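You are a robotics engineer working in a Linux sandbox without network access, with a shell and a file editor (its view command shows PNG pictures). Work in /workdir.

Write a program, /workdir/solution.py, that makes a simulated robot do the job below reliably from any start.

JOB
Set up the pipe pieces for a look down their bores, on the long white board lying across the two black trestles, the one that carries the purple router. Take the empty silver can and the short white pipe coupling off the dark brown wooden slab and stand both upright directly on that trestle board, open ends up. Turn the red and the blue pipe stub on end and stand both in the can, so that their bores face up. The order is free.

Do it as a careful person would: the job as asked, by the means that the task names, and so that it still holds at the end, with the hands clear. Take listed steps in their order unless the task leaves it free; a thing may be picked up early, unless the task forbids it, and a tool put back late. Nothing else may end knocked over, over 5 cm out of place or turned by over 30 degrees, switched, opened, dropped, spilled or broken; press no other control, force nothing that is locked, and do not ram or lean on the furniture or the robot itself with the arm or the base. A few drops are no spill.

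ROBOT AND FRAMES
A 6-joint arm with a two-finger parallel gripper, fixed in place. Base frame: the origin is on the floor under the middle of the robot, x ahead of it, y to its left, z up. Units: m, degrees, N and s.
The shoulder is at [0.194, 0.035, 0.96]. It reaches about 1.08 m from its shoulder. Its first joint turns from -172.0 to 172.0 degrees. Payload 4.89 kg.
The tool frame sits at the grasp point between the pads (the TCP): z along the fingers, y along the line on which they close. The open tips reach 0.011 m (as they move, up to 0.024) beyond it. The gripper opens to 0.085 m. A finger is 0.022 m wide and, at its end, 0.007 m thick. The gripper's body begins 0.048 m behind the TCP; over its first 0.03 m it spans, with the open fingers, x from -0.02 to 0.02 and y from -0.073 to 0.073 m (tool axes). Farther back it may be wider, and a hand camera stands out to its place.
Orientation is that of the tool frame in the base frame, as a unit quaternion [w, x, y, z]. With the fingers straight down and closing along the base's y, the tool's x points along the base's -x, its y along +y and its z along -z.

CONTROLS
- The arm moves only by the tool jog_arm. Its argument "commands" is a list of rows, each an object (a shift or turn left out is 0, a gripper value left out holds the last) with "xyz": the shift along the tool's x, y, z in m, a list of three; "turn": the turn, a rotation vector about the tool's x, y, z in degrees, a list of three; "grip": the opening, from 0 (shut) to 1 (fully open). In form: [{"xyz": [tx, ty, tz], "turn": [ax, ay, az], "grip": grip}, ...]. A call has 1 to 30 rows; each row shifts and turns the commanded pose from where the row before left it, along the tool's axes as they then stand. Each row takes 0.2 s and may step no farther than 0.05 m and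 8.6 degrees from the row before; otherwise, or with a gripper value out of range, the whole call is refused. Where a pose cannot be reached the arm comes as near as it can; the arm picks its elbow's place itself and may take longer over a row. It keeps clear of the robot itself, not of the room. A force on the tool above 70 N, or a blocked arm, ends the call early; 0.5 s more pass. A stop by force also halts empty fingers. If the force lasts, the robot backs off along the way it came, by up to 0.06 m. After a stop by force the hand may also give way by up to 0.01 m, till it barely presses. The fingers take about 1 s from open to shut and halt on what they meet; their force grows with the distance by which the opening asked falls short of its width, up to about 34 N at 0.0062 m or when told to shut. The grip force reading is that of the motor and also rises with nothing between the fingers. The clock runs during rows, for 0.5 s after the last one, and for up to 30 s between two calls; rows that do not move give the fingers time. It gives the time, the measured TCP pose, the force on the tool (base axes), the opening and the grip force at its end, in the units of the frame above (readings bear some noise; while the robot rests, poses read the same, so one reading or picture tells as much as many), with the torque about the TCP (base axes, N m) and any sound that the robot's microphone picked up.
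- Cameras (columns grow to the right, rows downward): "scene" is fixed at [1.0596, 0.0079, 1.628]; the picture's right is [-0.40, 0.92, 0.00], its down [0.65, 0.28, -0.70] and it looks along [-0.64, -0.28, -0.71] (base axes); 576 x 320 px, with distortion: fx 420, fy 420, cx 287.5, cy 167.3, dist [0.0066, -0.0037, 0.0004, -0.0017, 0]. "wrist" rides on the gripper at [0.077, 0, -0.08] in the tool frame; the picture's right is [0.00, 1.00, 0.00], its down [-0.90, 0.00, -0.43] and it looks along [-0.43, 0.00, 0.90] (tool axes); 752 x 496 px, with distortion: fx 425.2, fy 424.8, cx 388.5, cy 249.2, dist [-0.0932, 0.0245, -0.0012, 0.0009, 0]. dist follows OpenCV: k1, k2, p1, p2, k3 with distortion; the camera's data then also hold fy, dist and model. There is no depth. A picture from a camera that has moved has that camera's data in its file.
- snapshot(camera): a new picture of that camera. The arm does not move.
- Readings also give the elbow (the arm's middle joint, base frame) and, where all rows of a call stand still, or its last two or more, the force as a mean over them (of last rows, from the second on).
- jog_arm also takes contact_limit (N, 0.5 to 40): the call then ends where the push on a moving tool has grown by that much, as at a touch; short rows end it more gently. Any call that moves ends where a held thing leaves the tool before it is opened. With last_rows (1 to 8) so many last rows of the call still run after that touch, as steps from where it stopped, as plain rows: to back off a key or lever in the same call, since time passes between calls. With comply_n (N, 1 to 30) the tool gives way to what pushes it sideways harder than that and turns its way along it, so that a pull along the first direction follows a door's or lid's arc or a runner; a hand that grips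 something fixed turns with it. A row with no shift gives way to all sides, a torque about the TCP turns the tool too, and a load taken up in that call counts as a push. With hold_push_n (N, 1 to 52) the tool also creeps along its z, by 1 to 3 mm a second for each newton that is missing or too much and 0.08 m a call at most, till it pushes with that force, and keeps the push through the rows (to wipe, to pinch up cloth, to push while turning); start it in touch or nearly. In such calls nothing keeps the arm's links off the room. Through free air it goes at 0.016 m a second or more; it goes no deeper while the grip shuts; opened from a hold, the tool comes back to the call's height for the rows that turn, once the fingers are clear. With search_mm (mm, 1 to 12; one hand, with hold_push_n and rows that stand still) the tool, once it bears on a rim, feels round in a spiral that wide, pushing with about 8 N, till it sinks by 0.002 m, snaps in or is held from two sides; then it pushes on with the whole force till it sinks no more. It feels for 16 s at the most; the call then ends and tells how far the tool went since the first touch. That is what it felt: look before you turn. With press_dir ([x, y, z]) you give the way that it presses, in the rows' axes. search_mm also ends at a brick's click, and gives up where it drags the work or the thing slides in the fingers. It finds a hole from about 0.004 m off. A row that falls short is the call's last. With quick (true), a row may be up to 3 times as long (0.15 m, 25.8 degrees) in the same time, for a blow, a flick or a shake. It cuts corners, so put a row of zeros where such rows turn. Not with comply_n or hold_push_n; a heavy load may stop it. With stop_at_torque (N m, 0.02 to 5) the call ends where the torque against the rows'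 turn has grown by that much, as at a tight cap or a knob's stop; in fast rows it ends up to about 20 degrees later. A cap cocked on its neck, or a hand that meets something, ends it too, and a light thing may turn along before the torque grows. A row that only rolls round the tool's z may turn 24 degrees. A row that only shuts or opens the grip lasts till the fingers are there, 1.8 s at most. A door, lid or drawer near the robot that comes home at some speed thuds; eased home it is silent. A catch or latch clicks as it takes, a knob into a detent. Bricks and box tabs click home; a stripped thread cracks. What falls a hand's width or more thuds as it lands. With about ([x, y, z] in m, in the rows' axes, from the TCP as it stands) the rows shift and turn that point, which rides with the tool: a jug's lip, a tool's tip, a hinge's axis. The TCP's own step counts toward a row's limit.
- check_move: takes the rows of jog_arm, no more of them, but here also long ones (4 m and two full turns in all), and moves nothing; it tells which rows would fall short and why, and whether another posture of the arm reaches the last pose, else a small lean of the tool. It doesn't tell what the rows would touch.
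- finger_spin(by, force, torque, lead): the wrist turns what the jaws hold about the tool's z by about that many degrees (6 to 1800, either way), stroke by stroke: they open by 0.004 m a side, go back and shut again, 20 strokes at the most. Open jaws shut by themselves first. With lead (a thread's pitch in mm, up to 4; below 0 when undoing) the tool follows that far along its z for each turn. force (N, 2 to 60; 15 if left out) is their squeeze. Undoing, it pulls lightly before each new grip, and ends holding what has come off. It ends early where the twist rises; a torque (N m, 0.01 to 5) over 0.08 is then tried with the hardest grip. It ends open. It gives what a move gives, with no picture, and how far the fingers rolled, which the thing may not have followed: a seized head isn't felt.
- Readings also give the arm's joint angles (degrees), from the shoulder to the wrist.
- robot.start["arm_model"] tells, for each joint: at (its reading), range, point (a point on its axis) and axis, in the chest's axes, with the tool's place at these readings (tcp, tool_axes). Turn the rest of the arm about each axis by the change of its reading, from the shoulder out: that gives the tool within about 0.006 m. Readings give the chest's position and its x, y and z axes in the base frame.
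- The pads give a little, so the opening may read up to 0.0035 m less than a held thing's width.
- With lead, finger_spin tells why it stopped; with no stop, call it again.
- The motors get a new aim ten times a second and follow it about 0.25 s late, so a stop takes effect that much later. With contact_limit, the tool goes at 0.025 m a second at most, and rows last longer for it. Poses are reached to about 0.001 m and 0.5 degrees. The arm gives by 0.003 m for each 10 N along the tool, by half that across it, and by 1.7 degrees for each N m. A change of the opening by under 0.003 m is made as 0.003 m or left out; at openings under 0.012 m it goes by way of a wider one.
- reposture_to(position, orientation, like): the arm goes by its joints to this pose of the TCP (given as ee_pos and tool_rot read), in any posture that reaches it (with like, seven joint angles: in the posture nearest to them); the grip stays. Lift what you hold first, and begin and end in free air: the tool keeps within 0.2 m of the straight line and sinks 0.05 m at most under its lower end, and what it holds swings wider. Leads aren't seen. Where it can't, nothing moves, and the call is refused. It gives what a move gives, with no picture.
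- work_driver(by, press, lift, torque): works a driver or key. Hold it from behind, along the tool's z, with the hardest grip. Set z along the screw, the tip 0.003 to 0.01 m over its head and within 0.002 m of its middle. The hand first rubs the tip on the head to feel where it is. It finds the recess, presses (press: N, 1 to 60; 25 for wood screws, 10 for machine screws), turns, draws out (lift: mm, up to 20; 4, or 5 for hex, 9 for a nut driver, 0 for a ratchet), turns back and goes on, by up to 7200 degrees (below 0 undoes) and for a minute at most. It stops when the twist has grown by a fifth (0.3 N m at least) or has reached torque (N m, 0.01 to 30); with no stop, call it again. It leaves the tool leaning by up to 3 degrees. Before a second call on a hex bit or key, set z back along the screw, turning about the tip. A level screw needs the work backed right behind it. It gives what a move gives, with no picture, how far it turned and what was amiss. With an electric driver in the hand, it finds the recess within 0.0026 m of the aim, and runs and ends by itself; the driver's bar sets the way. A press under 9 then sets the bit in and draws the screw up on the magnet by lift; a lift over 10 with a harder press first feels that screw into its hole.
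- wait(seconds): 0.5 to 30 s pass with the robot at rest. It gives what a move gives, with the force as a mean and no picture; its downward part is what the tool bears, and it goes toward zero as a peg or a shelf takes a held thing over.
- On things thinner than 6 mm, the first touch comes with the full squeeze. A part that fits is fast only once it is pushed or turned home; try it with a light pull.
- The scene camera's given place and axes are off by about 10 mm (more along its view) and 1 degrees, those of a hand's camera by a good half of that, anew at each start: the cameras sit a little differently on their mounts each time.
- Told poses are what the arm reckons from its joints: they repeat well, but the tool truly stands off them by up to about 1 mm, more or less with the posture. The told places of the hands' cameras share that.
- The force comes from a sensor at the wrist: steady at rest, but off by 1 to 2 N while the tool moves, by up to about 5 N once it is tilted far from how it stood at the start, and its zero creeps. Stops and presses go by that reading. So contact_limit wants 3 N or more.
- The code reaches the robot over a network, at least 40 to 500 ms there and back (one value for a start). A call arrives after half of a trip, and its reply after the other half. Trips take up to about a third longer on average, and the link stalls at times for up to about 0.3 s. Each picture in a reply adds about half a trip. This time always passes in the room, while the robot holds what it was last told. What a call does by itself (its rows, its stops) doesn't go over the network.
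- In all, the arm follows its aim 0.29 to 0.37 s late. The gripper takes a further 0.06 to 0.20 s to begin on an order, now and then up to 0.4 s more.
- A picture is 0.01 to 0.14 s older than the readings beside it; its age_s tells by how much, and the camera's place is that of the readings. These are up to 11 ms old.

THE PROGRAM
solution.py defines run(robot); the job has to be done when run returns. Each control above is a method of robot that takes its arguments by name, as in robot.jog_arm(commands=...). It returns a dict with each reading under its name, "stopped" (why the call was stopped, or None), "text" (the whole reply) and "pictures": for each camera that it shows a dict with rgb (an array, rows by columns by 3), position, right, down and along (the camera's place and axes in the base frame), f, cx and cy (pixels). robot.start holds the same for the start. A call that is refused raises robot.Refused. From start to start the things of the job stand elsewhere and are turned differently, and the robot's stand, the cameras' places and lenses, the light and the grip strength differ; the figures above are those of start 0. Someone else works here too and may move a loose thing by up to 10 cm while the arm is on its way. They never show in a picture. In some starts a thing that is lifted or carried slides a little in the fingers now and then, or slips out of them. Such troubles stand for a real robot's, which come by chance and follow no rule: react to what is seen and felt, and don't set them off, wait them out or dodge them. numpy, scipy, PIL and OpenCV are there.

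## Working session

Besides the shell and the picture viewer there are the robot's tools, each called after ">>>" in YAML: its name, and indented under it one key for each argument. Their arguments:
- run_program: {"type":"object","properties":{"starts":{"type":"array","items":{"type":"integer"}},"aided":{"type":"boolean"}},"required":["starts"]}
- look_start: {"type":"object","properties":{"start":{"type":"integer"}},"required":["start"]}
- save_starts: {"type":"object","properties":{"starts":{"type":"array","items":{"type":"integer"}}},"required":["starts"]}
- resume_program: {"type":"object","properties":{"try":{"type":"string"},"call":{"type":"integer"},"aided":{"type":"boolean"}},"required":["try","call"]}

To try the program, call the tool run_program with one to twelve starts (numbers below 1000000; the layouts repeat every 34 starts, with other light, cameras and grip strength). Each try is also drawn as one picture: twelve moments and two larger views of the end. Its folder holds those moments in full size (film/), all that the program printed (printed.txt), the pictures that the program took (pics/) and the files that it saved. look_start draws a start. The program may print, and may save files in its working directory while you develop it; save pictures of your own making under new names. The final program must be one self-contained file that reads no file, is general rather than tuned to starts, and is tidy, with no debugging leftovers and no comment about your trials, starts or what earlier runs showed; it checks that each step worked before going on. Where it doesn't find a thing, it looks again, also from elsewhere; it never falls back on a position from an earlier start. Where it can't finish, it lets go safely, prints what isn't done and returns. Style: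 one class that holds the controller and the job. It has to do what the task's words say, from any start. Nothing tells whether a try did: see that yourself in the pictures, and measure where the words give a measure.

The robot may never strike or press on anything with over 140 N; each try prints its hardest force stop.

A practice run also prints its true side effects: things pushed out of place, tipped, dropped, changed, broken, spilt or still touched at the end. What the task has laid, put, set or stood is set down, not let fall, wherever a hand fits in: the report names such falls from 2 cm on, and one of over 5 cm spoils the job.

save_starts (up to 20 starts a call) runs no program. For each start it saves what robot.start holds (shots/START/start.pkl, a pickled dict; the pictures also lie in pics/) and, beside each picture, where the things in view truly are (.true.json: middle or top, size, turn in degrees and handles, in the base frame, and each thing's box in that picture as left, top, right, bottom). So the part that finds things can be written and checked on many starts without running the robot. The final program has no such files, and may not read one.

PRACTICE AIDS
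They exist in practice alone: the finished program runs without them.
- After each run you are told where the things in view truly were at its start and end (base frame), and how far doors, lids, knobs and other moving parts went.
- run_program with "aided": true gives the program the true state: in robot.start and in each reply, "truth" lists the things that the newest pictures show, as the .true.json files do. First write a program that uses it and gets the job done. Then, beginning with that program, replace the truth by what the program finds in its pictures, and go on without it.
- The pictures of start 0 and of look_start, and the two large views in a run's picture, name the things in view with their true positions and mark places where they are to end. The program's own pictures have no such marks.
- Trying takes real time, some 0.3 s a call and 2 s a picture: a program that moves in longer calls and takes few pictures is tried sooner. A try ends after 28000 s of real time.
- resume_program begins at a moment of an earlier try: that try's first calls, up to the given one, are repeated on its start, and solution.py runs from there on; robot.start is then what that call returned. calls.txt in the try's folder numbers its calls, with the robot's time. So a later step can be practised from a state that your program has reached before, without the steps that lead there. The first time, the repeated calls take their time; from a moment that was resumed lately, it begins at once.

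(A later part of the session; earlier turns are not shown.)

```bash
cd /workdir; sed -n 420,900p dev/main.py
```

```text
        rgb = cv2.GaussianBlur((rgb / self.white).astype(np.float32), (0, 0), 0.8)
        view = SimpleNamespace(lens=lens, pose=self.camera_pose(picture) @ mount_error, rgb=rgb,
                               grey=rgb.mean(axis=2), opening=self.reading["width"])
        view.hue, view.saturation, view.value = cv2.split(cv2.cvtColor(rgb, cv2.COLOR_RGB2HSV))
        return view

    def snapshot(self):
        return self.robot.snapshot(camera="wrist")["pictures"]["wrist"]

    def see(self):
        return self.view_of(self.snapshot(), self.mount_error)

    @staticmethod
    def project(lens, camera, points):
        seen = (points - camera[:3, 3]) @ (camera[:3, :3] @ lens.T)
        return seen[..., :2] / np.maximum(seen[..., 2:], 1e-3)

    def sample(self, view, image, points):
        """The image's values at a two-dimensional array of points; NaN out of view."""
        pixels = np.clip(self.project(view.lens, view.pose, points), -9, 9999).astype(np.float32)
        return cv2.remap(image, pixels, None, cv2.INTER_LINEAR, borderValue=(np.nan,) * 4)

    @staticmethod
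    def cast(view, pixel, height):
        """The point at that height which a pixel shows."""
        ray = view.pose[:3, :3] @ np.linalg.solve(view.lens, np.r_[pixel, 1.0])
        return view.pose[:3, 3] + ray * (height - view.pose[2, 3]) / min(ray[2], -1e-3)

    @staticmethod
    def coloured(view, colour):
        hue, spread, saturation = COLOURS[colour]
        near = np.abs((view.hue - hue + 180) % 360 - 180) < spread
        return (near & (view.saturation > saturation) & (view.value > 0.1)).astype(np.float32)

    @staticmethod
    def fit_edges(images, layers, outline, guess, reaches, stiffness, weakest=0.012):
        """Fits an outline to the images' edges; gives its parameters and which points hit one.

        outline(parameters) gives pixels on it, and pixels a little farther along it, such that
        the brighter side is on the right. layers tells the image of each point. stiffness holds
        each parameter to the guess. A point that is out of view counts as NaN.
        """
        images, fitted = np.array(images), np.array(guess, float)
        for reach in reaches:
            pixels, ahead = outline(fitted)
            along = ahead - pixels
            normal = along[:, ::-1] * [-1, 1] / (np.linalg.norm(along, axis=1)[:, None] + 1e-12)
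            steps = np.arange(-reach - 1, reach + 1.1, 0.5)
            across = pixels[:, None] + normal[:, None] * steps[:, None]
            layer = np.broadcast_to(np.reshape(layers, (-1, 1)), across.shape[:2])
            profile = map_coordinates(images, [layer, across[..., 1], across[..., 0]],
                                      order=1, cval=np.nan)
            visible = np.isfinite(profile).all(axis=1)
            rise = gaussian_filter1d(np.gradient(np.nan_to_num(profile), 0.5, axis=1), 1, axis=1)
            peak, index = rise[:, 2:-2].argmax(axis=1) + 2, np.arange(len(rise))
            before, top, after = (rise[index, peak + i] for i in (-1, 0, 1))
            fine = np.clip((before - after) / np.minimum(before - 2 * top + after, -1e-9), -1, 1)
            found = pixels + normal * (steps[peak] + 0.25 * fine)[:, None]
            used = visible & (top > weakest)

            def misses(parameters):
                return ((outline(parameters)[0] - found) * normal).sum(axis=1)

            fitted = least_squares(lambda p: np.r_[misses(p)[used], stiffness * (p - guess)], fitted,
                                   loss="cauchy", f_scale=reach / 5, x_scale=0.01, max_nfev=25).x
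        return fitted, np.where(visible, used & (np.abs(misses(fitted)) < 0.9), np.nan)

    def calibrate(self, pictures):
        """Finds how the hand camera truly sits, from where the open pads stand in its pictures."""
        points, ahead = [], []
        for (start, end, count), side in product(PAD_EDGES, (1, -1)):
            edge = np.linspace(start, end, count) * [1, side, 1]
            points.append(edge)
            ahead.append(edge + side * 0.01 * (edge[-1] - edge[0]))
        points, ahead = np.vstack(points), np.vstack(ahead)
        views = [self.view_of(picture) for picture in pictures]

        def outline(error):
            camera = self.told_mount @ self.transform(error[:3], error[3:])
            return [np.tile(self.project(views[0].lens, camera, p), (len(views), 1))
                    for p in (points, ahead)]

        pixels, farther = (p[:len(points)] for p in outline(np.zeros(6)))
        normal = self.unit(farther - pixels)[:, ::-1] * [-1, 1]
        shifts = np.array(list(product(np.arange(-0.021, 0.0211, 0.0015), repeat=3)))
        moved = self.project(views[0].lens, self.told_mount,
                             points - (shifts @ self.told_mount[:3, :3].T)[:, None])
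        score = 0
        for view in views:
            shade = np.log(cv2.GaussianBlur(view.grey, (0, 0), 1.5) + 0.07)
            outside, inside = (cv2.remap(shade, np.float32(moved + side * normal), None,
                                         cv2.INTER_LINEAR) for side in (3, -3))
            score = score + np.clip(outside - inside, -0.3, 0.3).mean(axis=1)
        guess = np.r_[shifts[score.argmax()], 0, 0, 0]
        error, hits = self.fit_edges([view.grey for view in views],
                                     np.repeat(np.arange(len(views)), len(points)), outline, guess,
                                     (7, 4, 2, 2), np.array([0, 0, 0, 40, 40, 40]), weakest=0.03)
        if np.nan_to_num(hits).reshape(len(views), -1).max(axis=0).mean() < 0.7:
            return False
        self.mount_error = self.transform(error[:3], error[3:])
        return True

    # ---------------------------------------------------------------- finding the board

    def guess_board(self, views):
        """Searches the arm's surroundings for a smooth bright strip of the board's size."""
        pitch, half = 0.01, 150
        length, width = round(BOARD_LENGTH / 2 / pitch), round(BOARD_WIDTH / 2 / pitch)
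        ticks = np.arange(-half, half + 1) * pitch
        plane = np.stack(np.meshgrid(ticks, ticks) + (np.zeros((len(ticks),) * 2),), -1)
        shades = [np.log(cv2.GaussianBlur(view.rgb[..., 2], (0, 0), 1.5) + 0.07) for view in views]

        def best_at(height, angle):
            pose = self.transform(height * UP, angle * UP)
            points, score = self.placed(pose, plane), 0
            for view, shade in zip(views, shades):
                top = self.sample(view, shade, points)
                sight = points - view.pose[:3, 3]
                top[np.hypot(sight[..., 0], sight[..., 1]) > -2 * sight[..., 2]] = np.nan
                across, along = (np.roll(top, -2, axis) - np.roll(top, 2, axis) for axis in (0, 1))
                rough = np.nan_to_num(np.minimum(np.hypot(across, along), 0.15) - 0.05)
                score = score - 1.5 / width * cv2.boxFilter(
                    rough, -1, (2 * length - 5, 2 * width - 5), normalize=False)
                for rise, axis, offset, size in ((across, 0, width, (2 * length + 1, 1)),
                                                 (along, 1, length, (1, 2 * width + 1))):
                    rise = np.nan_to_num(rise)
                    for side in (1, -1):
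                        edge = cv2.boxFilter(np.clip(side * rise, -0.1, 0.3) - 0.08 * (rise != 0),
                                             -1, size, normalize=False)
                        score = score + np.roll(edge, side * offset, axis)
            aside = np.abs((points - self.joint_points[0]) @ pose[:3, 1])
            score[(self.radius_of(points) > 0.95) | (aside < BOARD_WIDTH)] = -np.inf
            best = np.unravel_index(score.argmax(), score.shape)
            return score[best], height, angle, points[best].copy()

        if self.board is None:
            heights = self.joint_points[1, 2] - np.arange(0.05, 0.31, 0.05)
            tries = [best_at(*place) for place in product(heights, np.radians(np.arange(0, 180, 3)))]
            _, height, angle, _ = max(tries, key=lambda t: t[0])
        else:
            height, angle = self.level, self.bearing(self.board[:3, 0])
        tries = [best_at(height + rise, angle + turn) for rise, turn in
                 product(np.arange(-0.06, 0.061, 0.015), np.radians(np.arange(-3, 3.1, 1)))]
        _, _, angle, centre = max(tries, key=lambda t: t[0])
        self.board = self.transform(centre, angle * UP)

    def fit_board(self, views):
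        """Fits the board's outline in hand pictures. Tells whether enough of it was seen."""
        corners = np.array([[1, 1, 0], [1, -1, 0], [-1, -1, 0], [-1, 1, 0], [1, 1, 0]])
        corners = corners * [BOARD_LENGTH / 2, BOARD_WIDTH / 2, 0]
        sides = [np.linspace(a, b, round(np.linalg.norm(b - a) / 0.015))[1:-1]
                 for a, b in zip(corners, corners[1:])]
        points = np.vstack(sides)
        ahead = np.vstack([side + 0.01 * (side[1] - side[0]) for side in sides])

        def outline(place):
            board = self.transform(place[:3], place[3] * UP)
            return [np.vstack([self.project(v.lens, v.pose, self.placed(board, p)) for v in views])
                    for p in (points, ahead)]

        images = [np.where(self.past_hand(view), view.rgb[..., 2], np.nan) for view in views]
        place, hits = self.fit_edges(images, np.repeat(np.arange(len(views)), len(points)), outline,
                                     np.r_[self.board[:3, 3], self.bearing(self.board[:3, 0])],
                                     (30, 15, 6, 3), np.full(4, 20))
        self.board = self.transform(place[:3], place[3] * UP)
        return np.nansum(hits) > max(60, 0.35 * np.isfinite(hits).sum())

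    def past_hand(self, view):
        """Mask of the pixels that look over the finger tips or between them."""
        pad, tip = view.opening / 2 - 0.003, self.tip_reach(view.opening) + 0.003
        corners = np.array([[0.013, -pad, tip], [0.013, pad, tip], [-0.011, -pad, tip], [-0.011, pad, tip]])
        columns, rows = self.project(view.lens, self.told_mount @ self.mount_error, corners).T
        row, column = np.indices(view.grey.shape)
        return (row < rows.min()) | ((column > columns[::2].max()) & (column < columns[1::2].min()))

    def board_grid(self, pitch, height, border=0.0):
        along = np.arange(-BOARD_LENGTH / 2 - border, BOARD_LENGTH / 2 + border + 1e-6, pitch)
        across = np.arange(-BOARD_WIDTH / 2 - border, BOARD_WIDTH / 2 + border + 1e-6, pitch)
        along, across = np.meshgrid(along, across)
        return self.placed(self.board, np.stack([along, across, np.full_like(along, height)], -1))

    def balance_white(self, views):
        points = self.board_grid(0.01, 0, border=-0.02)
        colours = np.vstack([self.sample(view, view.rgb, points).reshape(-1, 3) for view in views])
        self.white = self.white * np.nanmedian(colours, axis=0)

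    def clear_map(self):
        self.cells = self.board_grid(CELL, 0.012)
        self.bare = np.zeros(self.cells.shape[:2], bool)
        self.gap = np.zeros(self.bare.shape, np.float32)
        self.slope = np.full(self.bare.shape, np.inf)

    def hidden_by(self, view, centre, radius, top):
        """Mask of the pixels that an upright cylinder covers."""
        ring = centre * [1, 1, 0] + radius * self.heading(np.linspace(0, 2 * np.pi, 24))
        hull = self.project(view.lens, view.pose, np.vstack([ring + self.level * UP, ring + top * UP]))
        mask = np.zeros(view.grey.shape, np.uint8)
        if np.abs(hull).max() < 1e4:
            cv2.fillConvexPoly(mask, cv2.convexHull(hull.astype(np.int32)), 1)
        return mask > 0

    def update_map(self, view):
        """Notes which cells show bare board; the slab and other low things do not."""
        usable = self.past_hand(view)
        for centre, radius, top in self.tall_things().values():
            usable &= ~self.hidden_by(view, centre, radius + 0.004, top + 0.004)
        rgb = self.sample(view, np.where(usable[..., None], view.rgb, np.nan), self.cells)
        sight = self.cells - view.pose[:3, 3]
        slope = np.linalg.norm(sight[..., :2], axis=-1) / np.maximum(-sight[..., 2], 1e-3)
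        seen = np.isfinite(rgb[..., 0]) & (slope < np.clip(self.slope, 0.7, 1.5))
        if seen.sum() < 100:
            return
        rgb = np.nan_to_num(rgb, nan=1.0)
        value = rgb.max(axis=2) + 1e-3
        saturation = 1 - rgb.min(axis=2) / value
        value /= max(np.percentile(value[seen], 80), 0.7)
        other = (saturation > 0.3) | ((saturation > 0.15) & (value < 0.62)) | (value < 0.3)
        other &= self.edge_distance(self.cells) > 0.006 + 0.012 * slope
        self.bare[seen], self.slope[seen] = ~other[seen], slope[seen]
        for name in self.loose:
            self.bare |= self.distance_from_loose(self.cells, name) < 0.009
        blocked = cv2.morphologyEx(np.uint8(~self.bare), cv2.MORPH_OPEN, np.ones((3, 3), np.uint8))
        self.gap = CELL * cv2.distanceTransform(1 - blocked, cv2.DIST_L2, cv2.DIST_MASK_PRECISE)

    # ---------------------------------------------------------------- finding the things

    def find_router(self, view):
        count, _, stats, centres = cv2.connectedComponentsWithStats(np.uint8(self.coloured(view, "purple")))
        for blob in sorted(range(1, count), key=lambda i: -stats[i, cv2.CC_STAT_AREA])[:2]:
            point = self.cast(view, centres[blob], self.level + ROUTER_WAIST)
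            scale = np.linalg.norm(point - view.pose[:3, 3]) / view.lens[0, 0]
            if stats[blob, cv2.CC_STAT_AREA] * scale ** 2 > 0.001 and self.edge_distance(point) > 0:
                return point
        return None

    def fit_rim(self, view, name, guess, stiffness):
        """Fits a tube's upper rim; gives its middle and the share of it that was seen."""
        tube = TUBES[name]
        angles = np.linspace(0, 2 * np.pi, 60, endpoint=False)
        circles = [(tube.bore, 0.01)] + [(tube.radius - 0.0004, -0.01)] * (name == "coupling")
        points = np.vstack([radius * self.heading(angles) for radius, _ in circles])
        ahead = np.vstack([radius * self.heading(angles + turn) for radius, turn in circles])

        def outline(centre):
            return [self.project(view.lens, view.pose, centre + p) for p in (points, ahead)]

        centre, hits = self.fit_edges([view.grey], 0, outline, guess, (6, 3, 2),
                                      np.array([0, 0, stiffness]), weakest=0.008)
        return centre, np.nan_to_num(hits).mean()

    def find_rim(self, view, name, height=None):
        """Middle of the upper rim of a tube on the board or the slab, or at that height; or None."""
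        tube, pitch = TUBES[name], 0.00125
        ticks = np.arange(-36, 37) * pitch
        x, y = np.meshgrid(ticks, ticks)
        radius = np.hypot(x, y) + 1e-9
        ring = np.exp(-0.5 * ((radius - tube.bore) / pitch) ** 2)
        if name == "coupling":
            ring -= 0.6 * np.exp(-0.5 * ((radius - tube.radius) / pitch) ** 2)
        ring /= np.abs(ring).sum()
        best, best_share = None, 0.6 if height is None else 0.45
        heights = tube.height + np.linspace(0, SLAB_HEIGHT, 3) if height is None else [height - self.level]
        for above in heights:
            points = self.board_grid(pitch, above, border=0.04)
            top = cv2.GaussianBlur(self.sample(view, np.log(view.grey + 0.1), points), (0, 0), 0.6)
            down, right = np.nan_to_num(np.gradient(top))
            size = np.hypot(right, down) + 0.02
            score = sum(cv2.filter2D(slope / size, -1, np.float32(ring * way / radius))
                        for slope, way in ((right, x), (down, y)))
            if score.max() < 0.2:
                continue
            guess = points[np.unravel_index(score.argmax(), score.shape)]
            rim, share = self.fit_rim(view, name, guess, 0 if height is None else 1e4)
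            if share > best_share and -0.012 < rim[2] - tube.height - self.level < SLAB_HEIGHT + 0.012:
                best, best_share = rim, share
        return best

    def tube_outline(self, view, name, middles, angle, advance=0.0):
        """Pixels on the four sides of the outline of tubes that lie with that heading, clockwise."""
        length, radius = self.size_of(name)
        axis, shares = self.heading(angle), np.linspace(-0.8, 0.8, 9)[:, None] + advance
        sight = (view.pose[:3, 3] - middles)[..., None, :]
        beyond = (sight @ axis)[..., None]
        facing = sight - beyond * axis
        flank = np.arccos(radius / np.linalg.norm(facing, axis=-1, keepdims=True))
        facing = self.unit(facing)
        points = []
        for side in (1, -1):
            end = np.where(side * beyond > length / 2, np.pi - side * shares * (np.pi - flank),
                           side * shares * flank)
            for turn, offset in ((side * flank, -side * shares), (end, side)):
                points.append(middles[..., None, :] + offset * length / 2 * axis + radius * (
                    np.cos(turn) * facing + np.sin(turn) * np.cross(axis, facing)))
        return self.project(view.lens, view.pose, np.concatenate(points, axis=-2))

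    def find_toppled_tube(self, view, name):
        """Frame of a tube that lies on the board, or None. Its open end is told where one shows."""
        length, radius = self.size_of(name)
        down, right = np.gradient(np.log(cv2.GaussianBlur(view.grey, (0, 0), 1) + 0.1))
        slope = np.hypot(down, right) + 1e-6
        sharp = np.maximum(slope - cv2.GaussianBlur(slope, (0, 0), 2.5) - 0.0003, 0)
        edges = np.dstack([down ** 2 - right ** 2, -2 * down * right])     # by their doubled angle
        edges *= (sharp / (sharp + 0.002) / slope ** 2)[..., None]

        def best_of(middles, angles, blur):
            """The place whose outline runs best along sharp edges, bright or dark, on all sides."""
            field, tries = cv2.GaussianBlur(edges, (0, 0), blur), []
            for angle in angles:
                pixels, ahead = (self.tube_outline(view, name, middles, angle, step) for step in (0, 0.01))
                x, y = np.moveaxis(self.unit(ahead - pixels), -1, 0)
                found = cv2.remap(field, np.float32(pixels), None, cv2.INTER_LINEAR)
                fit = found[..., 0] * (x * x - y * y) + found[..., 1] * 2 * x * y
                score = np.sqrt(np.maximum(fit.reshape(len(fit), 4, -1).mean(axis=2), 0)).mean(axis=1) ** 2
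                tries.append((score.max(), middles[score.argmax()], angle))
            return max(tries, key=lambda t: t[0])

        middles = self.board_grid(0.004, radius, border=-0.01).reshape(-1, 3)
        body = middles[:, None] + 0.7 * radius * self.heading(np.arange(8) * np.pi / 4)
        pale = np.float32((view.saturation < 0.2) & (view.value > 0.3))
        middles = middles[self.sample(view, pale, body).mean(axis=1) > 0.9]
        if not len(middles):
            return None
        _, middle, angle = best_of(middles, np.radians(np.arange(0, 180, 4)), 2.0)
        shifts = np.array(list(product(np.arange(-8, 9), np.arange(-8, 9), [0]))) * 0.0005
        score, middle, angle = best_of(middle + shifts, angle + np.radians(np.arange(-4, 4.1, 0.5)), 0.5)
        if score < TOPPLED[name].outline:
            return None
        axis = self.heading(angle) * np.sign((middle - view.pose[:3, 3]) @ self.heading(angle))
        near, far = middle - length / 2 * axis, middle + length / 2 * axis
        face = near + np.outer(np.linspace(-1.25, 1.25, 101) * radius, np.cross(UP, axis))
        dark = self.sample(view, view.grey, face[None])[0] < 0.45
        mouth, foot = (face[dark].mean(axis=0), far) if dark.mean() > 0.6 else (far, near)
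        return self.frame(mouth, -UP, foot - mouth)

    def stub_axes(self, view, ends, axes, distances):
        """Points along stubs, with the directions across them and toward the camera there."""
        spine = ends[..., None, :] + distances[:, None] * axes[..., None, :]
        across = self.unit(np.cross(view.pose[:3, 3] - spine, axes[..., None, :]))
        return spine, across, np.cross(axes[..., None, :], across)

    def match_stub(self, view, colour, ends, axes):
        """For each place of a stub, how well the colours on and beside it agree with a stub's."""
        distance, side = (a.ravel() for a in np.meshgrid(np.arange(-0.0095, 0.15, 0.004),
                                                         (-1.35, -0.6, 0, 0.6, 1.35)))
        radius = np.where(distance < PIPE_END, PIPE_RADIUS, BRASS_RADIUS)
        radius[(distance > NUT_START) & (distance < NUT_END)] = STUB_RADIUS
        on = (np.abs(side) < 1) & (distance > 0) & (distance < STUB_LENGTH)
        pipe = on & (distance < PIPE_END) & ((distance < RING_START) | (distance > RING_END))
        brass = on & (distance > PIPE_END)
        spine, across, facing = self.stub_axes(view, ends, axes, distance)
        points = spine + radius[:, None] * (side[:, None] * across + facing * np.sqrt(
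            np.maximum(1 - side[:, None] ** 2, 0)))
        score = 0
        for name, part in ((colour, pipe), ("brass", brass)):
            seen = np.nan_to_num(self.sample(view, self.coloured(view, name), points))
            score = score + (seen[:, part].sum(axis=1) - seen[:, ~part].sum(axis=1)) / part.sum() / 2
        return score

    def fit_stub(self, view, colour, guess, stiffness, pivot=STUB_LENGTH / 2):
        """Fits a stub's outline; gives its frame and the share of the outline that was seen.

        stiffness holds the three shifts of the pivot and the two turns about it to the guess.
        """
        red, green, blue = cv2.split(view.rgb)
        pipe = red - green if colour == "red" else blue - red
        images = [np.maximum(tint, 0) / (view.value + 0.5) for tint in (pipe, green - blue)]
        sides = [(s, PIPE_RADIUS, 0) for s in np.linspace(0.005, RING_START - 0.005, 12)]
        sides += [(s, BRASS_RADIUS, 1) for s in (0.09, 0.094, 0.098, 0.102, 0.134)]
        sides += [(s, STUB_RADIUS, 1) for s in (0.117, 0.121)]
        steps = [(0, PIPE_RADIUS, 0, -1), (RING_START, STUB_RADIUS, 0, 1),
                 (RING_END, STUB_RADIUS, 0, -1), (STUB_LENGTH + 0.0006, BRASS_RADIUS + 0.0006, 1, 1)]
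        side_at, side_radius, side_layer, side_way = np.array(
            [row + (way,) for row in sides for way in (1, -1)]).T
        step_at, step_radius, step_layer, step_way, step_off = np.array(
            [row + (off,) for row in steps for off in (-0.3, -0.1, 0.1, 0.3)]).T
        is_end = (step_at < RING_START) | (step_at > RING_END)

        def frame_at(change):
            middle = self.transform([0, 0, pivot])
            return guess @ middle @ self.transform(change[:3], np.r_[change[3:], 0]) @ np.linalg.inv(middle)

        def outline(change):
            stub = frame_at(change)
            end, axis = stub[:3, 3], stub[:3, 2]
            spine, across, _ = self.stub_axes(view, end, axis, side_at)
            flank = spine + (side_way * side_radius)[:, None] * across
            flank_ahead = flank + 1e-4 * side_way[:, None] * axis
            spine, across, facing = self.stub_axes(view, end, axis, step_at)
            shows_face = step_way * ((view.pose[:3, 3] - spine) @ axis) > 0
            height = np.where(is_end, np.where(shows_face, -1, 1) * (step_radius - 0.0008),
                              step_radius - 0.0008 * shows_face)
            step = spine + (step_off * step_radius)[:, None] * across + height[:, None] * facing
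            step_ahead = step - 1e-4 * step_way[:, None] * across
            return [self.project(view.lens, view.pose, np.vstack(p))
                    for p in ((flank, step), (flank_ahead, step_ahead))]

        change, hits = self.fit_edges(images, np.r_[side_layer, step_layer], outline, np.zeros(5),
                                      (7, 4, 3), np.array(stiffness), weakest=0.008)
        return frame_at(change), np.nan_to_num(hits).mean()

    def fit_lying_stub(self, view, colour, patch):
        """Frame of a stub on the board or on something low whose pipe covers the patch, or None."""
        centre = patch.mean(axis=0)
        angle = self.bearing(np.linalg.svd(patch - centre, full_matrices=False)[2][0])
        sight = (view.pose[:3, 3] - centre) / (view.pose[2, 3] - centre[2])
        back, turn, flip, rise = np.array(list(product(
            np.arange(0.025, 0.057, 0.002), np.radians(np.arange(-4, 4.1, 2)), (0, np.pi),
            (0, SLAB_HEIGHT / 2, SLAB_HEIGHT)))).T
        axes = self.heading(angle + turn + flip)
        ends = centre + rise[:, None] * sight - back[:, None] * axes
        score = self.match_stub(view, colour, ends, axes) - 0.5 * rise
        best = score.argmax()
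        if score[best] < 0.55:
            return None
        stub, share = self.fit_stub(view, colour, self.frame(ends[best], -UP, axes[best]), (20, 0, 0, 0, 2))
        heights = self.along(stub, (0, STUB_LENGTH))[:, 2] - self.level - STUB_RADIUS
        if heights.max() < 0.006 + 0.03 * (view.pose[2, 3] - self.level):
            flat = self.frame(centre - back[best] * axes[best], -UP, axes[best])
            stub, share = self.fit_stub(view, colour, flat, (1e4, 0, 0, 0, 1e3))
        return stub if share > 0.5 else None

    def fit_upright_stub(self, view, colour, patch):
        """Likewise for a stub that stands on its brass end, outside the can."""
        centre, back = patch.mean(axis=0), np.arange(0.02, 0.05, 0.002)
        sight = (view.pose[:3, 3] - centre) / (view.pose[2, 3] - centre[2])
        best, best_share = None, 0.5
        for rise in (0, SLAB_HEIGHT):
            tops = centre + np.outer(rise + STUB_LENGTH - STUB_RADIUS - back, sight) + np.outer(back, UP)
            score = self.match_stub(view, colour, tops, np.tile(-UP, (len(tops), 1)))
            top = tops[score.argmax()]
            if score.max() > 0.4 and self.room_from_tall(top - STUB_LENGTH * UP, None) > 0:
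                guess = self.frame(top, self.heading(self.outward(top)), -UP)
                stub, share = self.fit_stub(view, colour, guess, (0, 0, 1e4, 1e3, 1e3))
                if share > best_share:
                    best, best_share = stub, share
        return best

    def find_loose_stub(self, view, colour):
        """Frame of a stub outside the can, or None."""
        mask = self.coloured(view, colour)
        if "can" in self.rims:
            mask[self.hidden_by(view, *self.tall_things()["can"])] = 0
        points = self.board_grid(CELL, STUB_RADIUS, border=0.07)
        top = np.uint8(np.nan_to_num(self.sample(view, mask, points)) > 0.5)
        top = cv2.morphologyEx(top, cv2.MORPH_CLOSE, np.ones((7, 7), np.uint8))
        _, labels, stats, _ = cv2.connectedComponentsWithStats(top)
        areas = stats[:, cv2.CC_STAT_AREA] * CELL ** 2
        blobs = [blob for blob in np.argsort(-areas) if 0.0005 < areas[blob] < 0.004]
        for fit, blob in product((self.fit_lying_stub, self.fit_upright_stub), blobs[:3]):
            stub = fit(view, colour, points[labels == blob])
            if stub is not None:
                spine = self.along(stub, np.linspace(-0.008, STUB_LENGTH + 0.008, 12))
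                if (self.sample(view, np.float32(self.past_hand(view)), spine[None]) > 0).all():
                    return stub
        return None

    def measure_held(self, view, colour):
        """Finds how the stub sits in the fingers now."""
        stub = self.pose @ self.held
        slide, sink, turn = np.array(list(product(
            np.arange(-0.012, 0.025, 0.002), np.arange(-0.009, 0.0091, 0.003),
            np.radians(np.arange(-45, 46, 3))))).T
        axes = np.cos(turn)[:, None] * stub[:3, 2] + np.sin(turn)[:, None] * stub[:3, 0]
        grip = (np.array([0, 0, self.tip_reach(0.016)]) - self.held[:3, 3]) @ self.held[:3, 2]
        ends = (self.along(stub, grip) + sink[:, None] * stub[:3, 0]
                + (slide - grip)[:, None] * axes)
        score = self.match_stub(view, colour, ends, axes) - 0.1 * np.abs(turn) - 2 * np.abs(sink)
        best = score.argmax()
        fits = [self.fit_stub(view, colour, guess, (600, 100, 0, 10, 25), grip)
                for guess in (stub, self.frame(ends[best], stub[:3, 0], axes[best]))]
        stub, share = fits[int(fits[1][1] > fits[0][1] + 0.04)]
        if score[best] < 0.35 or share < 0.35:
            raise RuntimeError(f"the {colour} stub is not seen in the hand")
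        self.held = np.linalg.inv(self.pose) @ stub

    def find_standing_stub(self, view, colour):
        """Where the top of a stub stands in the can, from the can's axis, or None."""
        pitch = 0.0005
        ticks = np.arange(-100, 101) * pitch
        offsets = np.stack(np.meshgrid(ticks, ticks) + (np.zeros((len(ticks),) * 2),), -1)
        height = CAN_FLOOR + STUB_LENGTH - TUBES["can"].height
```

```bash
cd /workdir; sed -n 900,1433p dev/main.py
```

```text
        height = CAN_FLOOR + STUB_LENGTH - TUBES["can"].height
        points = self.rims["can"] + height * UP + offsets
        mask = self.coloured(view, colour)
        radius = np.linalg.norm(offsets, axis=-1)
        near = radius[76:125, 76:125]
        disc, halo = np.float32(near < 0.0065), np.float32((near > 0.0085) & (near < 0.012))
        bright = np.nan_to_num(self.sample(view, mask * view.value, points))
        filled = cv2.filter2D(np.nan_to_num(self.sample(view, mask, points)), -1, disc / disc.sum())
        score = cv2.filter2D(bright, -1, disc / disc.sum() - 0.7 * halo / halo.sum())
        score[(filled < 0.75) | (radius > TUBES["can"].radius)] = 0
        return offsets[np.unravel_index(score.argmax(), score.shape)] if score.max() > 0.08 else None

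    def note_things(self, view):
        """Notes the things that a picture shows, and gives their names."""
        seen = set()
        router = self.find_router(view)
        if router is not None:
            self.router = router
        for name in TUBES:
            rim = self.find_rim(view, name)
            if rim is not None:
                self.rims[name] = self.places[name] = rim
                self.loose.pop(name, None)
                seen.add(name)
        shows_inside = "can" in seen and self.unit(view.pose[:3, 3] - self.rims["can"])[2] > 0.85
        lost = [name for name in TUBES if name in self.places and name not in self.rims]
        for name in {*lost, *STUBS} - {self.holding}:
            frame = (self.find_toppled_tube if name in TUBES else self.find_loose_stub)(view, name)
            if frame is not None:
                self.loose[name], self.places[name] = frame, self.along(frame, self.size_of(name)[0] / 2)
                self.standing.pop(name, None)
                seen.add(name)
        if shows_inside:
            for colour in set(STUBS) - set(self.loose) - {self.holding}:
                top = self.find_standing_stub(view, colour)
                if top is not None:
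                    self.standing[colour], self.places[colour] = top, self.rims["can"]
                    seen.add(colour)
                elif self.holding is None:      # else the held stub may merely hide it
                    self.standing.pop(colour, None)
        return seen

    def observe(self):
        """Takes a picture and notes all that it shows; gives it and the names of the things seen."""
        view = self.see()
        seen = self.note_things(view)
        if self.holding is None:
            self.update_map(view)
        return view, seen

    # ---------------------------------------------------------------- looking around

    def aim(self, point, height, turn):
        """Points the hand camera at a point from that high. Tells whether the arm got there."""
        aside = 0.0 if self.held is None else 0.3       # to look past a held stub
        for slant, share in product((90, 105, 120, 135), (1.0, 0.88)):
            pose = self.slanted(point, -self.heading(self.outward(point) + turn), slant)
            sight = pose[:3, :3] @ [-0.28, aside, 0.96]
            pose[:3, 3] += share * height * sight / sight[2] - pose[:3, :3] @ self.told_mount[:3, 3]
            way = self.route(pose) if self.clearance(pose, FULL_OPENING) > 0.04 else None
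            if way is not None:
                self.follow(way)
                return True
        return False

    def stations(self):
        """Points to look at to see all of the board, from the nearer end on."""
        points = self.placed(self.board, np.outer((-0.57, -0.19, 0.19, 0.57), (1, 0, 0)))
        distances = np.linalg.norm(points - self.pose[:3, 3], axis=1)
        return points if distances[0] < distances[-1] else points[::-1]

    def survey(self):
        """Finds the board with the router, tunes the hand camera and maps what is on the board."""
        self.set_opening(FULL_OPENING)
        pictures = list(self.robot.start["pictures"].values())
        self.guess_board([self.view_of(picture) for picture in pictures])
        for turn in LOOK_TURNS * 2:
            self.clear_map()
            guess = self.board[:3, 3]
            new = [self.snapshot() for point in self.stations() if self.aim(point, SURVEY_HEIGHT, turn)]
            pictures += new
            if new and self.map_board(new, guess):
                return
            self.board = None
            self.guess_board([self.view_of(picture) for picture in pictures[-8:]])
        raise RuntimeError("the board with the router is not found")

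    def map_board(self, pictures, guess):
        """Tells whether the pictures, taken for that guess of the board's middle, were enough."""
        self.balance_white([self.view_of(picture) for picture in pictures])
        if not self.calibrate(pictures):
            return False
        views = [self.view_of(picture, self.mount_error) for picture in pictures]
        self.guess_board(views)
        if np.linalg.norm(self.board[:3, 3] - guess) > 0.15 or not self.fit_board(views):
            return False
        self.clear_map()
        for view in views:
            self.note_things(view)
        for view in views:
            self.update_map(view)
        return self.router is not None

    def find(self, name, turn=0.0):
        """Looks for a thing where it last was, then from other sides, then all along the board."""
        def seen_at(point, height, side):
            return self.aim(point, height, side) and name in self.observe()[1]

        def seen_closely(sides):
            return name in self.places and any(
                seen_at(self.places[name], LOOK_HEIGHT, side) for side in sides)

        sides = sorted(LOOK_TURNS, key=lambda side: abs(side - turn))
        if seen_closely(sides):
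            return
        self.rims.pop(name, None)
        self.loose.pop(name, None)
        for point in self.stations():
            if seen_at(point, SURVEY_HEIGHT, turn) and seen_closely(sides):
                return
        raise RuntimeError("it is not found")

    # ---------------------------------------------------------------- taking and letting go

    def has_hold(self):
        width = self.reading["width"]
        if self.holding in TUBES:
            return -0.007 < width - 2 * TUBES[self.holding].radius < 0.004
        return self.holding is not None and 0.011 < width < 0.027

    def check_hold(self):
        if not self.has_hold():
            raise RuntimeError("it is not between the fingers")

    def take(self, name, opening):
        """Shuts the fingers on a thing."""
        self.set_opening(opening)
        self.holding, self.taken_at = name, self.pose
        self.rims.pop(name, None)
        self.loose.pop(name, None)
        self.check_hold()

    def release(self, opening):
        self.set_opening(opening)
        self.holding = self.held = None

    def grasp_room(self, grasp, opening, skip=None):
        return min(self.clearance(self.shifted(grasp, height * UP), opening, skip)
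                   for height in (0, HOVER + 0.01))

    def put_down(self, frames, opening):
        """Sets the held thing down in the first of those frames that the hand can get to; gives it."""
        for frame in frames:
            pose = frame @ np.linalg.inv(self.held)
            way = self.grasp_room(pose, opening) > 0.012 and self.route(self.shifted(pose, HOVER * UP))
            if way:
                self.follow(way)
                self.check_hold()
                self.feel_down(pose, beyond=0.015)
                self.release(opening)
                return frame
        raise RuntimeError("there is no free place for it on the board")

    def let_go(self):
        """After a trouble: sets down what is still held, and takes the open hand up and clear."""
        self.reading = self.robot.wait(seconds=1.0)
        name = self.holding
        try:
            if self.has_hold() and name in STUBS:
                self.lay_down(name)
            elif self.has_hold() and self.held is None:
                self.carry_tube(name, self.taken_at)
        except (RuntimeError, self.robot.Refused):
            self.reading = self.robot.wait(seconds=1.0)
        if self.has_hold():
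            self.glide(self.shifted(self.pose, (self.level - self.pose[2, 3]) * UP), 0.004, touch=4)
        if self.holding is not None:
            self.places[name] = np.r_[self.pose[:2, 3], self.level + SLAB_HEIGHT]
            self.release(FULL_OPENING if name in TUBES else RELEASE_OPENING)
        height = self.level + TUBES["can"].height + 0.1 - self.pose[2, 3]
        if height > 0:
            self.rise(height)

    # ---------------------------------------------------------------- can and coupling

    def tube_grasp(self, name, turn):
        depth = 0.008 if name == "can" and self.standing else TUBES[name].grip_depth
        return self.slanted(self.rims[name] - depth * UP, -self.heading(turn), 90)

    def can_is_handy(self, rim):
        """Tells whether the hand has room to stand a stub in a can at that place."""
        pose = self.stub_grasp(self.stub_in_can(rim, 0, 0, 0, 0), END_GRIP)
        return min(self.clearance(p, RELEASE_OPENING, "can") for p in (pose, self.before_can(pose))) > 0.02

    def carry_poses(self, name, grasp, goal):
        """Tool poses just over the slab's height, from over a grasp to over the goal."""
        height = goal[2, 3] + SLAB_HEIGHT + 0.01
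        return [self.shifted(goal, np.r_[point - goal[:2, 3], height - goal[2, 3]])
                for point in np.linspace(grasp[:2, 3], goal[:2, 3], 10)]

    def tube_goal(self, name, grasp):
        """Tool pose that stands a tube on a free part of the board, out of the stubs' way."""
        tube, rim = TUBES[name], self.rims[name]
        spots = self.board_grid(0.01, 0).reshape(-1, 3)
        room = np.minimum(self.room(spots, name), self.edge_distance(spots)) - tube.radius
        score = np.minimum(room, 0.045) - 0.25 * np.linalg.norm((spots - rim)[:, :2], axis=1)
        score += 0.3 * self.edge_distance(spots) * (name == "can")
        for stub in self.loose.values():
            ends = self.along(stub, np.array([-0.08, STUB_LENGTH]))
            score += 0.3 * np.minimum(self.segment_distance(spots, *ends), 0.12)
        for index in [i for i in np.argsort(-score) if room[i] > 0.015]:
            goal = self.shifted(grasp, spots[index] + tube.height * UP - rim)
            way = self.carry_poses(name, grasp, goal)
            feet = np.array([pose[:3, 3] for pose in way]) + rim - grasp[:3, 3] - tube.height * UP
            beside = self.room_from_tall(feet, name) - tube.radius
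            if (beside.min() > min(0.02, beside[0] - 0.001)
                    and (name != "can" or self.can_is_handy(spots[index] + tube.height * UP))
                    and all(self.clearance(pose, FULL_OPENING, name) > 0.008 for pose in way[2:] + [goal])):
                return goal
        raise RuntimeError("there is no free place for it on the board")

    def carry_tube(self, name, goal):
        """Carries the held tube low to the goal, sets it down there and lets go."""
        way = self.carry_poses(name, self.pose, goal)
        self.glide(way[0], 0.005)
        self.check_hold()
        self.glide(way[-1], 0.015)
        self.check_hold()
        self.feel_down(goal)
        self.release(FULL_OPENING)
        self.rims[name] = self.places[name] = self.pose[:3, 3] + TUBES[name].grip_depth * UP
        self.rise(HOVER + 0.02, 0.01)

    def move_tube(self, name):
        def merit(turn):
            grasp = self.tube_grasp(name, self.outward(self.rims[name]) + turn)
            room = min(self.clearance(self.shifted(grasp, height * UP), FULL_OPENING, name)
                       for height in (0, HOVER))
            return min(room, 0.025) - 0.003 * abs(turn)

        self.set_opening(FULL_OPENING)
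        for _ in range(3):
            turn = self.outward(self.rims[name]) + max(np.radians(np.arange(-135, 136, 15)), key=merit)
            planned = self.tube_grasp(name, turn)
            self.travel(self.shifted(planned, (HOVER + 0.005) * UP), descent=0.03)
            if name not in self.observe()[1]:
                raise RuntimeError("it is no longer where it was")
            grasp = self.tube_grasp(name, turn)
            if np.linalg.norm(grasp[:3, 3] - planned[:3, 3]) < 0.006:
                break
        if self.clearance(grasp, FULL_OPENING, name) < 0:
            raise RuntimeError("the hand has no room beside it")
        goal = self.tube_goal(name, grasp)
        self.touches += 1
        self.glide(self.shifted(grasp, (HOVER - 0.01) * UP), 0.005)
        if self.glide(grasp, 0.004, touch=4):
            raise RuntimeError("a finger met something on the way down")
        self.take(name, 2 * TUBES[name].radius - 0.012)
        self.carry_tube(name, goal)

    def toppled_grasp(self, name):
        """Looks into an end of a toppled tube; gives a slanted grasp at an end that is open."""
        length = TUBES[name].height
        face, other = sorted(self.along(self.loose[name], (0, length)), key=self.radius_of)
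        turn = self.bearing(other - face) - self.outward(face)
        if not (self.aim(face, LOOK_HEIGHT, turn) and name in self.observe()[1] and name in self.loose):
            raise RuntimeError("its open end is not found")
        frames = [self.loose[name]]
        if name == "coupling":
            frames.append(self.frame(self.along(frames[0], length), -UP, -frames[0][:3, 2]))
        frames.sort(key=lambda frame: -self.room(frame[None, :3, 3], name)[0])
        for frame, least, slant in product(frames, (0.01, 0.0), TOPPLED[name].slants):
            grasp = self.slanted(self.along(frame, 0.015) + 0.002 * UP, frame[:3, 2], slant)
            if self.grasp_room(grasp, FULL_OPENING, name) > least:
                return grasp, frame
        raise RuntimeError("the hand cannot get at it")

    def right_tube(self, name):
        """Takes a toppled tube, turns it upright and stands it on a free part of the board."""
        tube = TUBES[name]
        self.set_opening(FULL_OPENING)
        grasp, lying = self.toppled_grasp(name)
        self.travel(self.shifted(grasp, (HOVER + 0.01) * UP), descent=0.03)
        self.touches += 1
        if self.glide(grasp, 0.004, touch=4):
            raise RuntimeError("a finger met something on the way down")
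        self.held = np.linalg.inv(self.pose) @ lying
        self.take(name, 2 * tube.radius - 0.012)
        self.rise(HOVER + 0.01, 0.01)
        self.check_hold()
        spots = self.board_grid(0.02, 0).reshape(-1, 3)
        room = np.minimum(self.room(spots), self.edge_distance(spots)) - tube.radius
        score = np.minimum(room, 0.045) - 0.25 * np.linalg.norm(spots - lying[:3, 3], axis=1)
        frames = (self.frame(spots[i] + tube.height * UP, self.heading(self.outward(spots[i]) + turn), -UP)
                  for i in np.argsort(-score) if room[i] > 0.02 for turn in (0, 0.7, -0.7, 1.4, -1.4))
        self.rims[name] = self.places[name] = self.put_down(frames, FULL_OPENING)[:3, 3]
        self.rise(HOVER + 0.02, 0.01)

    # ---------------------------------------------------------------- the stubs

    def stub_grasp(self, stub, grip):
        distance, slant, way = grip
        depth = STUB_RADIUS - 0.0015 - 0.011 * np.cos(np.radians(slant))
        tips = self.along(stub, distance) + depth * stub[:3, 0]
        pose = self.slanted(tips, way * stub[:3, 2], slant, up=-stub[:3, 0])
        return self.shifted(pose, -self.tip_reach(2 * PIPE_RADIUS) * pose[:3, 2])

    def reach_over_stub(self, colour):
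        """Brings the hand over a lying stub, for the end grip if it can. Gives grip and opening."""
        stub = self.loose[colour]
        for grips, least in (([END_GRIP], 0.004), (OTHER_GRIPS, 0.0)):
            room = {(grip, opening): self.grasp_room(self.stub_grasp(stub, grip), opening, colour)
                    for grip, opening in product(grips, STUB_OPENINGS)}
            choices = [choice for choice in room if room[choice] > least]
            for grip, opening in sorted(choices, key=lambda choice: -min(room[choice], 0.008)):
                self.set_opening(opening)
                way = self.route(self.shifted(self.stub_grasp(stub, grip), HOVER * UP), descent=0.06)
                if way is not None:
                    self.follow(way)
                    return grip, opening
        raise RuntimeError("the hand cannot get at it")

    def take_stub(self, colour):
        """Takes a stub up and brings it over the middle of the board. Gives the grip used."""
        for _ in range(3):
            grip, opening = self.reach_over_stub(colour)
            planned = self.stub_grasp(self.loose[colour], grip)
            view, seen = self.observe()
            stub = self.loose[colour]
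            if colour not in seen and self.match_stub(view, colour, stub[None, :3, 3], stub[None, :3, 2]) < 0.3:
                raise RuntimeError("it is no longer where it was")
            grasp = self.stub_grasp(stub, grip)
            if np.abs(grasp - planned)[:3].dot((0.05, 0.05, 0.05, 1)).max() < 0.01:
                break
        if self.grasp_room(grasp, opening, colour) < -0.001:
            raise RuntimeError("the hand has no room beside it")
        self.touches += 1
        self.glide(self.shifted(grasp, 0.035 * UP), 0.008)
        height = self.feel_down(grasp)
        if height > 0.004:
            raise RuntimeError("a finger met something on the way down")
        self.glide(self.shifted(grasp, max(height + 0.002, -0.001) * UP))
        self.held = np.linalg.inv(self.pose) @ stub
        self.take(colour, 0.0)
        self.rise(HOVER + 0.01, 0.01)
        self.check_hold()
        aside = self.on_board(self.along(stub, 0.6 * STUB_LENGTH))[1]
        inward = self.shifted(self.pose, -aside * self.board[:3, 1])
        if abs(aside) > 0.04 and self.clearance(inward, 2 * PIPE_RADIUS) > 0.02:
            self.follow(self.route(inward) or [])
        return grip

    def lay_down(self, colour):
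        """Lays the held stub on a free place where the end grip can get at it."""
        now = self.pose @ self.held
        middles = self.board_grid(0.03, STUB_RADIUS, border=-0.09).reshape(-1, 1, 3)
        axes = self.heading(np.radians(np.arange(0, 360, 15)))
        spines = middles[:, :, None] + np.linspace(-0.1, 0.08, 10)[:, None] * axes[:, None]
        room = np.minimum(self.room(spines), self.edge_distance(spines)).min(axis=-1)
        distance = np.linalg.norm(middles - self.along(now, STUB_LENGTH / 2), axis=-1)
        score = np.minimum(room, 0.055) - 0.05 * distance + 0.003 * axes @ now[:3, 2]

        def places():
            for index in [i for i in np.argsort(-score, axis=None) if room.flat[i] > 0.025]:
                middle, axis = middles[index // len(axes), 0], axes[index % len(axes)]
                stubs = [self.frame(middle - STUB_LENGTH / 2 * line, -UP, line)
                         for line in self.heading(self.bearing(axis) + np.array([0, 0.25, -0.25]))]
                if all(self.grasp_room(self.stub_grasp(stub, END_GRIP), STUB_OPENINGS[0]) > 0.012
                       for stub in stubs):
                    yield stubs[0]

        self.loose[colour] = self.put_down(places(), STUB_OPENINGS[1])
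        self.places[colour] = self.along(self.loose[colour], STUB_LENGTH / 2)
        self.rise(HOVER + 0.02, 0.015)

    def stub_in_can(self, rim, turn, ahead, aside, lean):
        """Frame of a stub on the can's floor, for a hand that comes from the robot's side."""
        way = self.heading(self.outward(rim) + turn)
        foot = rim + (CAN_FLOOR - TUBES["can"].height) * UP + ahead * way + aside * np.cross(UP, way)
        axis = np.cos(lean) * UP + np.sin(lean) * way
        return self.frame(foot + STUB_LENGTH * axis, way, -axis)

    def over_can(self, pose):
        """From a tool pose that stands a stub in the can, the one that holds it clear over it."""
        return self.shifted(pose, (TUBES["can"].height + 0.012 + 0.025 * bool(self.standing)) * UP)

    def before_can(self, pose):
        """Likewise, the pose from which the hand camera sees both the stub and the can."""
        return self.shifted(self.over_can(pose), -0.075 * self.heading(self.bearing(pose[:3, 2])))

    def room_in_can(self, points):
        """Each point's distance from the can's wall and from the stubs that stand in it."""
        can, offsets = TUBES["can"], points - self.rims["can"]
        radius = np.linalg.norm(offsets[..., :2], axis=-1)
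        beside = np.maximum(np.maximum(can.bore - radius, radius - can.radius), 0)
        room = np.hypot(beside, np.maximum(offsets[..., 2], 0))
        for colour, top in self.standing.items():
            foot = self.feet.get(colour, -0.7 * top) + (CAN_FLOOR - can.height) * UP
            top = top + (CAN_FLOOR - can.height + STUB_LENGTH - PIPE_RADIUS) * UP
            room = np.minimum(room, self.segment_distance(offsets, foot, top) - NUT_REACH)
        return room

    def choose_place_in_can(self, refused):
        """Turn, offsets and lean for the held stub: with room all the way down, and far ahead."""
        spine = self.along(self.held, np.array([0.02, 0.045, 0.07, 0.095, 0.119, 0.135]))
        radii = (PIPE_RADIUS, PIPE_RADIUS, STUB_RADIUS, BRASS_RADIUS, NUT_REACH, BRASS_RADIUS)
        balls = np.vstack([self.hand_balls(RELEASE_OPENING), np.c_[spine, radii]])
        heights = np.arange(0, 0.13, 0.015)[:, None, None] * UP

        def tool(place):
            return self.stub_in_can(self.rims["can"], *place) @ np.linalg.inv(self.held)

        def merit(place):
            turn, ahead, aside, lean = place
            room = (self.room_in_can(self.placed(tool(place), balls[:, :3]) + heights) - balls[:, 3]).min()
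            again = sum(abs(turn - other[0]) < 0.5 for other in refused)
            if self.standing:
                return min(room, 0.007) - 0.001 * abs(turn) - 0.01 * lean - 0.004 * again
            return min(room, 0.005) - 0.002 * abs(turn) + 0.2 * (ahead - abs(aside)) - 0.004 * again

        places = product(np.arange(-4, 5) * 0.35, np.arange(-0.016, 0.0201, 0.004),
                         (0, 0.007, -0.007, 0.014, -0.014), (0.035, 0.085))
        for place in sorted(places, key=merit, reverse=True)[:150]:
            poses = tool(place), self.before_can(tool(place))
            if min(self.clearance(pose, RELEASE_OPENING, "can") for pose in poses) > 0.01:
                return place
        raise RuntimeError("the hand has no room at the can")

    def line_up(self, colour, refused):
        """Brings the held stub over its place in the can; gives that place and the tool's pose there."""
        def tool():
            return self.stub_in_can(self.rims["can"], *place) @ np.linalg.inv(self.held)

        place, known = self.choose_place_in_can(refused), self.rims["can"]
        self.travel(self.before_can(tool()))
        self.check_hold()
        view = self.see()
        self.measure_held(view, colour)
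        rim = self.find_rim(view, "can", height=known[2])
        if rim is None or np.linalg.norm((rim - known)[:2]) > 0.005:
            self.find("can")
            if "can" not in self.rims:
                raise RuntimeError("the can has toppled")
        for _ in range(3):
            place = self.choose_place_in_can(refused)
            self.travel(self.over_can(tool()))
            foot = self.along(self.held, STUB_LENGTH)
            self.measure_held(self.see(), colour)
            if np.linalg.norm(self.along(self.held, STUB_LENGTH) - foot) < 0.004:
                break
        return place, tool()

    def stand_in_can(self, colour):
        """Turns the held stub on end, lowers it to the can's floor and lets go."""
        self.measure_held(self.see(), colour)
        refused = []
        for _ in range(4):
            place, goal = self.line_up(colour, refused)
            self.glide(self.over_can(goal), 0.005)
            try:
                if self.feel_down(goal) < 0.01:
                    break
            finally:
                self.check_hold()
            refused.append(place)
            self.glide(self.over_can(goal), 0.008)
        else:
            raise RuntimeError("it does not go down to the can's floor")
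        foot = self.along(self.pose @ self.held, STUB_LENGTH)
        self.feet[colour], self.places[colour] = (foot - self.rims["can"]) * [1, 1, 0], self.rims["can"]
        self.release(RELEASE_OPENING)
        self.glide(self.shifted(self.pose, 0.02 * UP - 0.03 * self.pose[:3, 2]), 0.005)
        self.rise(0.05)

    def move_stub(self, colour):
        if self.take_stub(colour) == END_GRIP:
            self.stand_in_can(colour)
        else:
            self.lay_down(colour)

    # ---------------------------------------------------------------- the job

    def in_place(self, name, turn):
        """Looks whether a thing stands where it is to stand."""
        self.find(name, turn)
        if name in STUBS or name in self.loose:
            return name in self.standing
        rim, tube = self.rims[name], TUBES[name]
        foot = rim - tube.height * UP
        return (abs(foot[2] - self.level) < 0.012
                and min(self.edge_distance(foot), self.room(foot[None], name)[0]) > tube.radius
                and (name != "can" or bool(self.standing) or self.can_is_handy(rim)))

    def settle(self, name, first_side):
        """Works on a thing till a look shows it in its place. Tells whether that came about."""
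        side = first_side
        for attempts_left in range(ATTEMPTS, -1, -1):
            try:
                if self.in_place(name, LOOK_TURNS[side % len(LOOK_TURNS)]):
                    return True
                if attempts_left and name in STUBS:
                    self.move_stub(name)
                elif attempts_left:
                    (self.right_tube if name in self.loose else self.move_tube)(name)
            except (RuntimeError, self.robot.Refused) as trouble:
                print(f"{name}: {trouble}")
                self.let_go()
                side += 1
        return False

    def run(self):
        """Goes over all things until a round finds nothing left to do to them."""
        missing = {*TUBES, *STUBS}
        try:
            self.survey()
            for round_number in range(3):
                touches = self.touches
                for name in (*TUBES, *STUBS):
                    missing.add(name)
                    if (name in TUBES or "can" not in missing) and self.settle(name, round_number):
                        missing.remove(name)
                if self.touches == touches:
                    break
        except (RuntimeError, self.robot.Refused) as trouble:
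            print(f"Stopped: {trouble}")
        for name in sorted(missing):
            print(f"Not done: the {name} does not stand on the board." if name in TUBES
                  else f"Not done: the {name} stub does not stand in the can.")
        if not missing:
            print("Done: can and coupling stand on the board, and both stubs stand in the can.")


def run(robot):
    PipeJob(robot).run()
```

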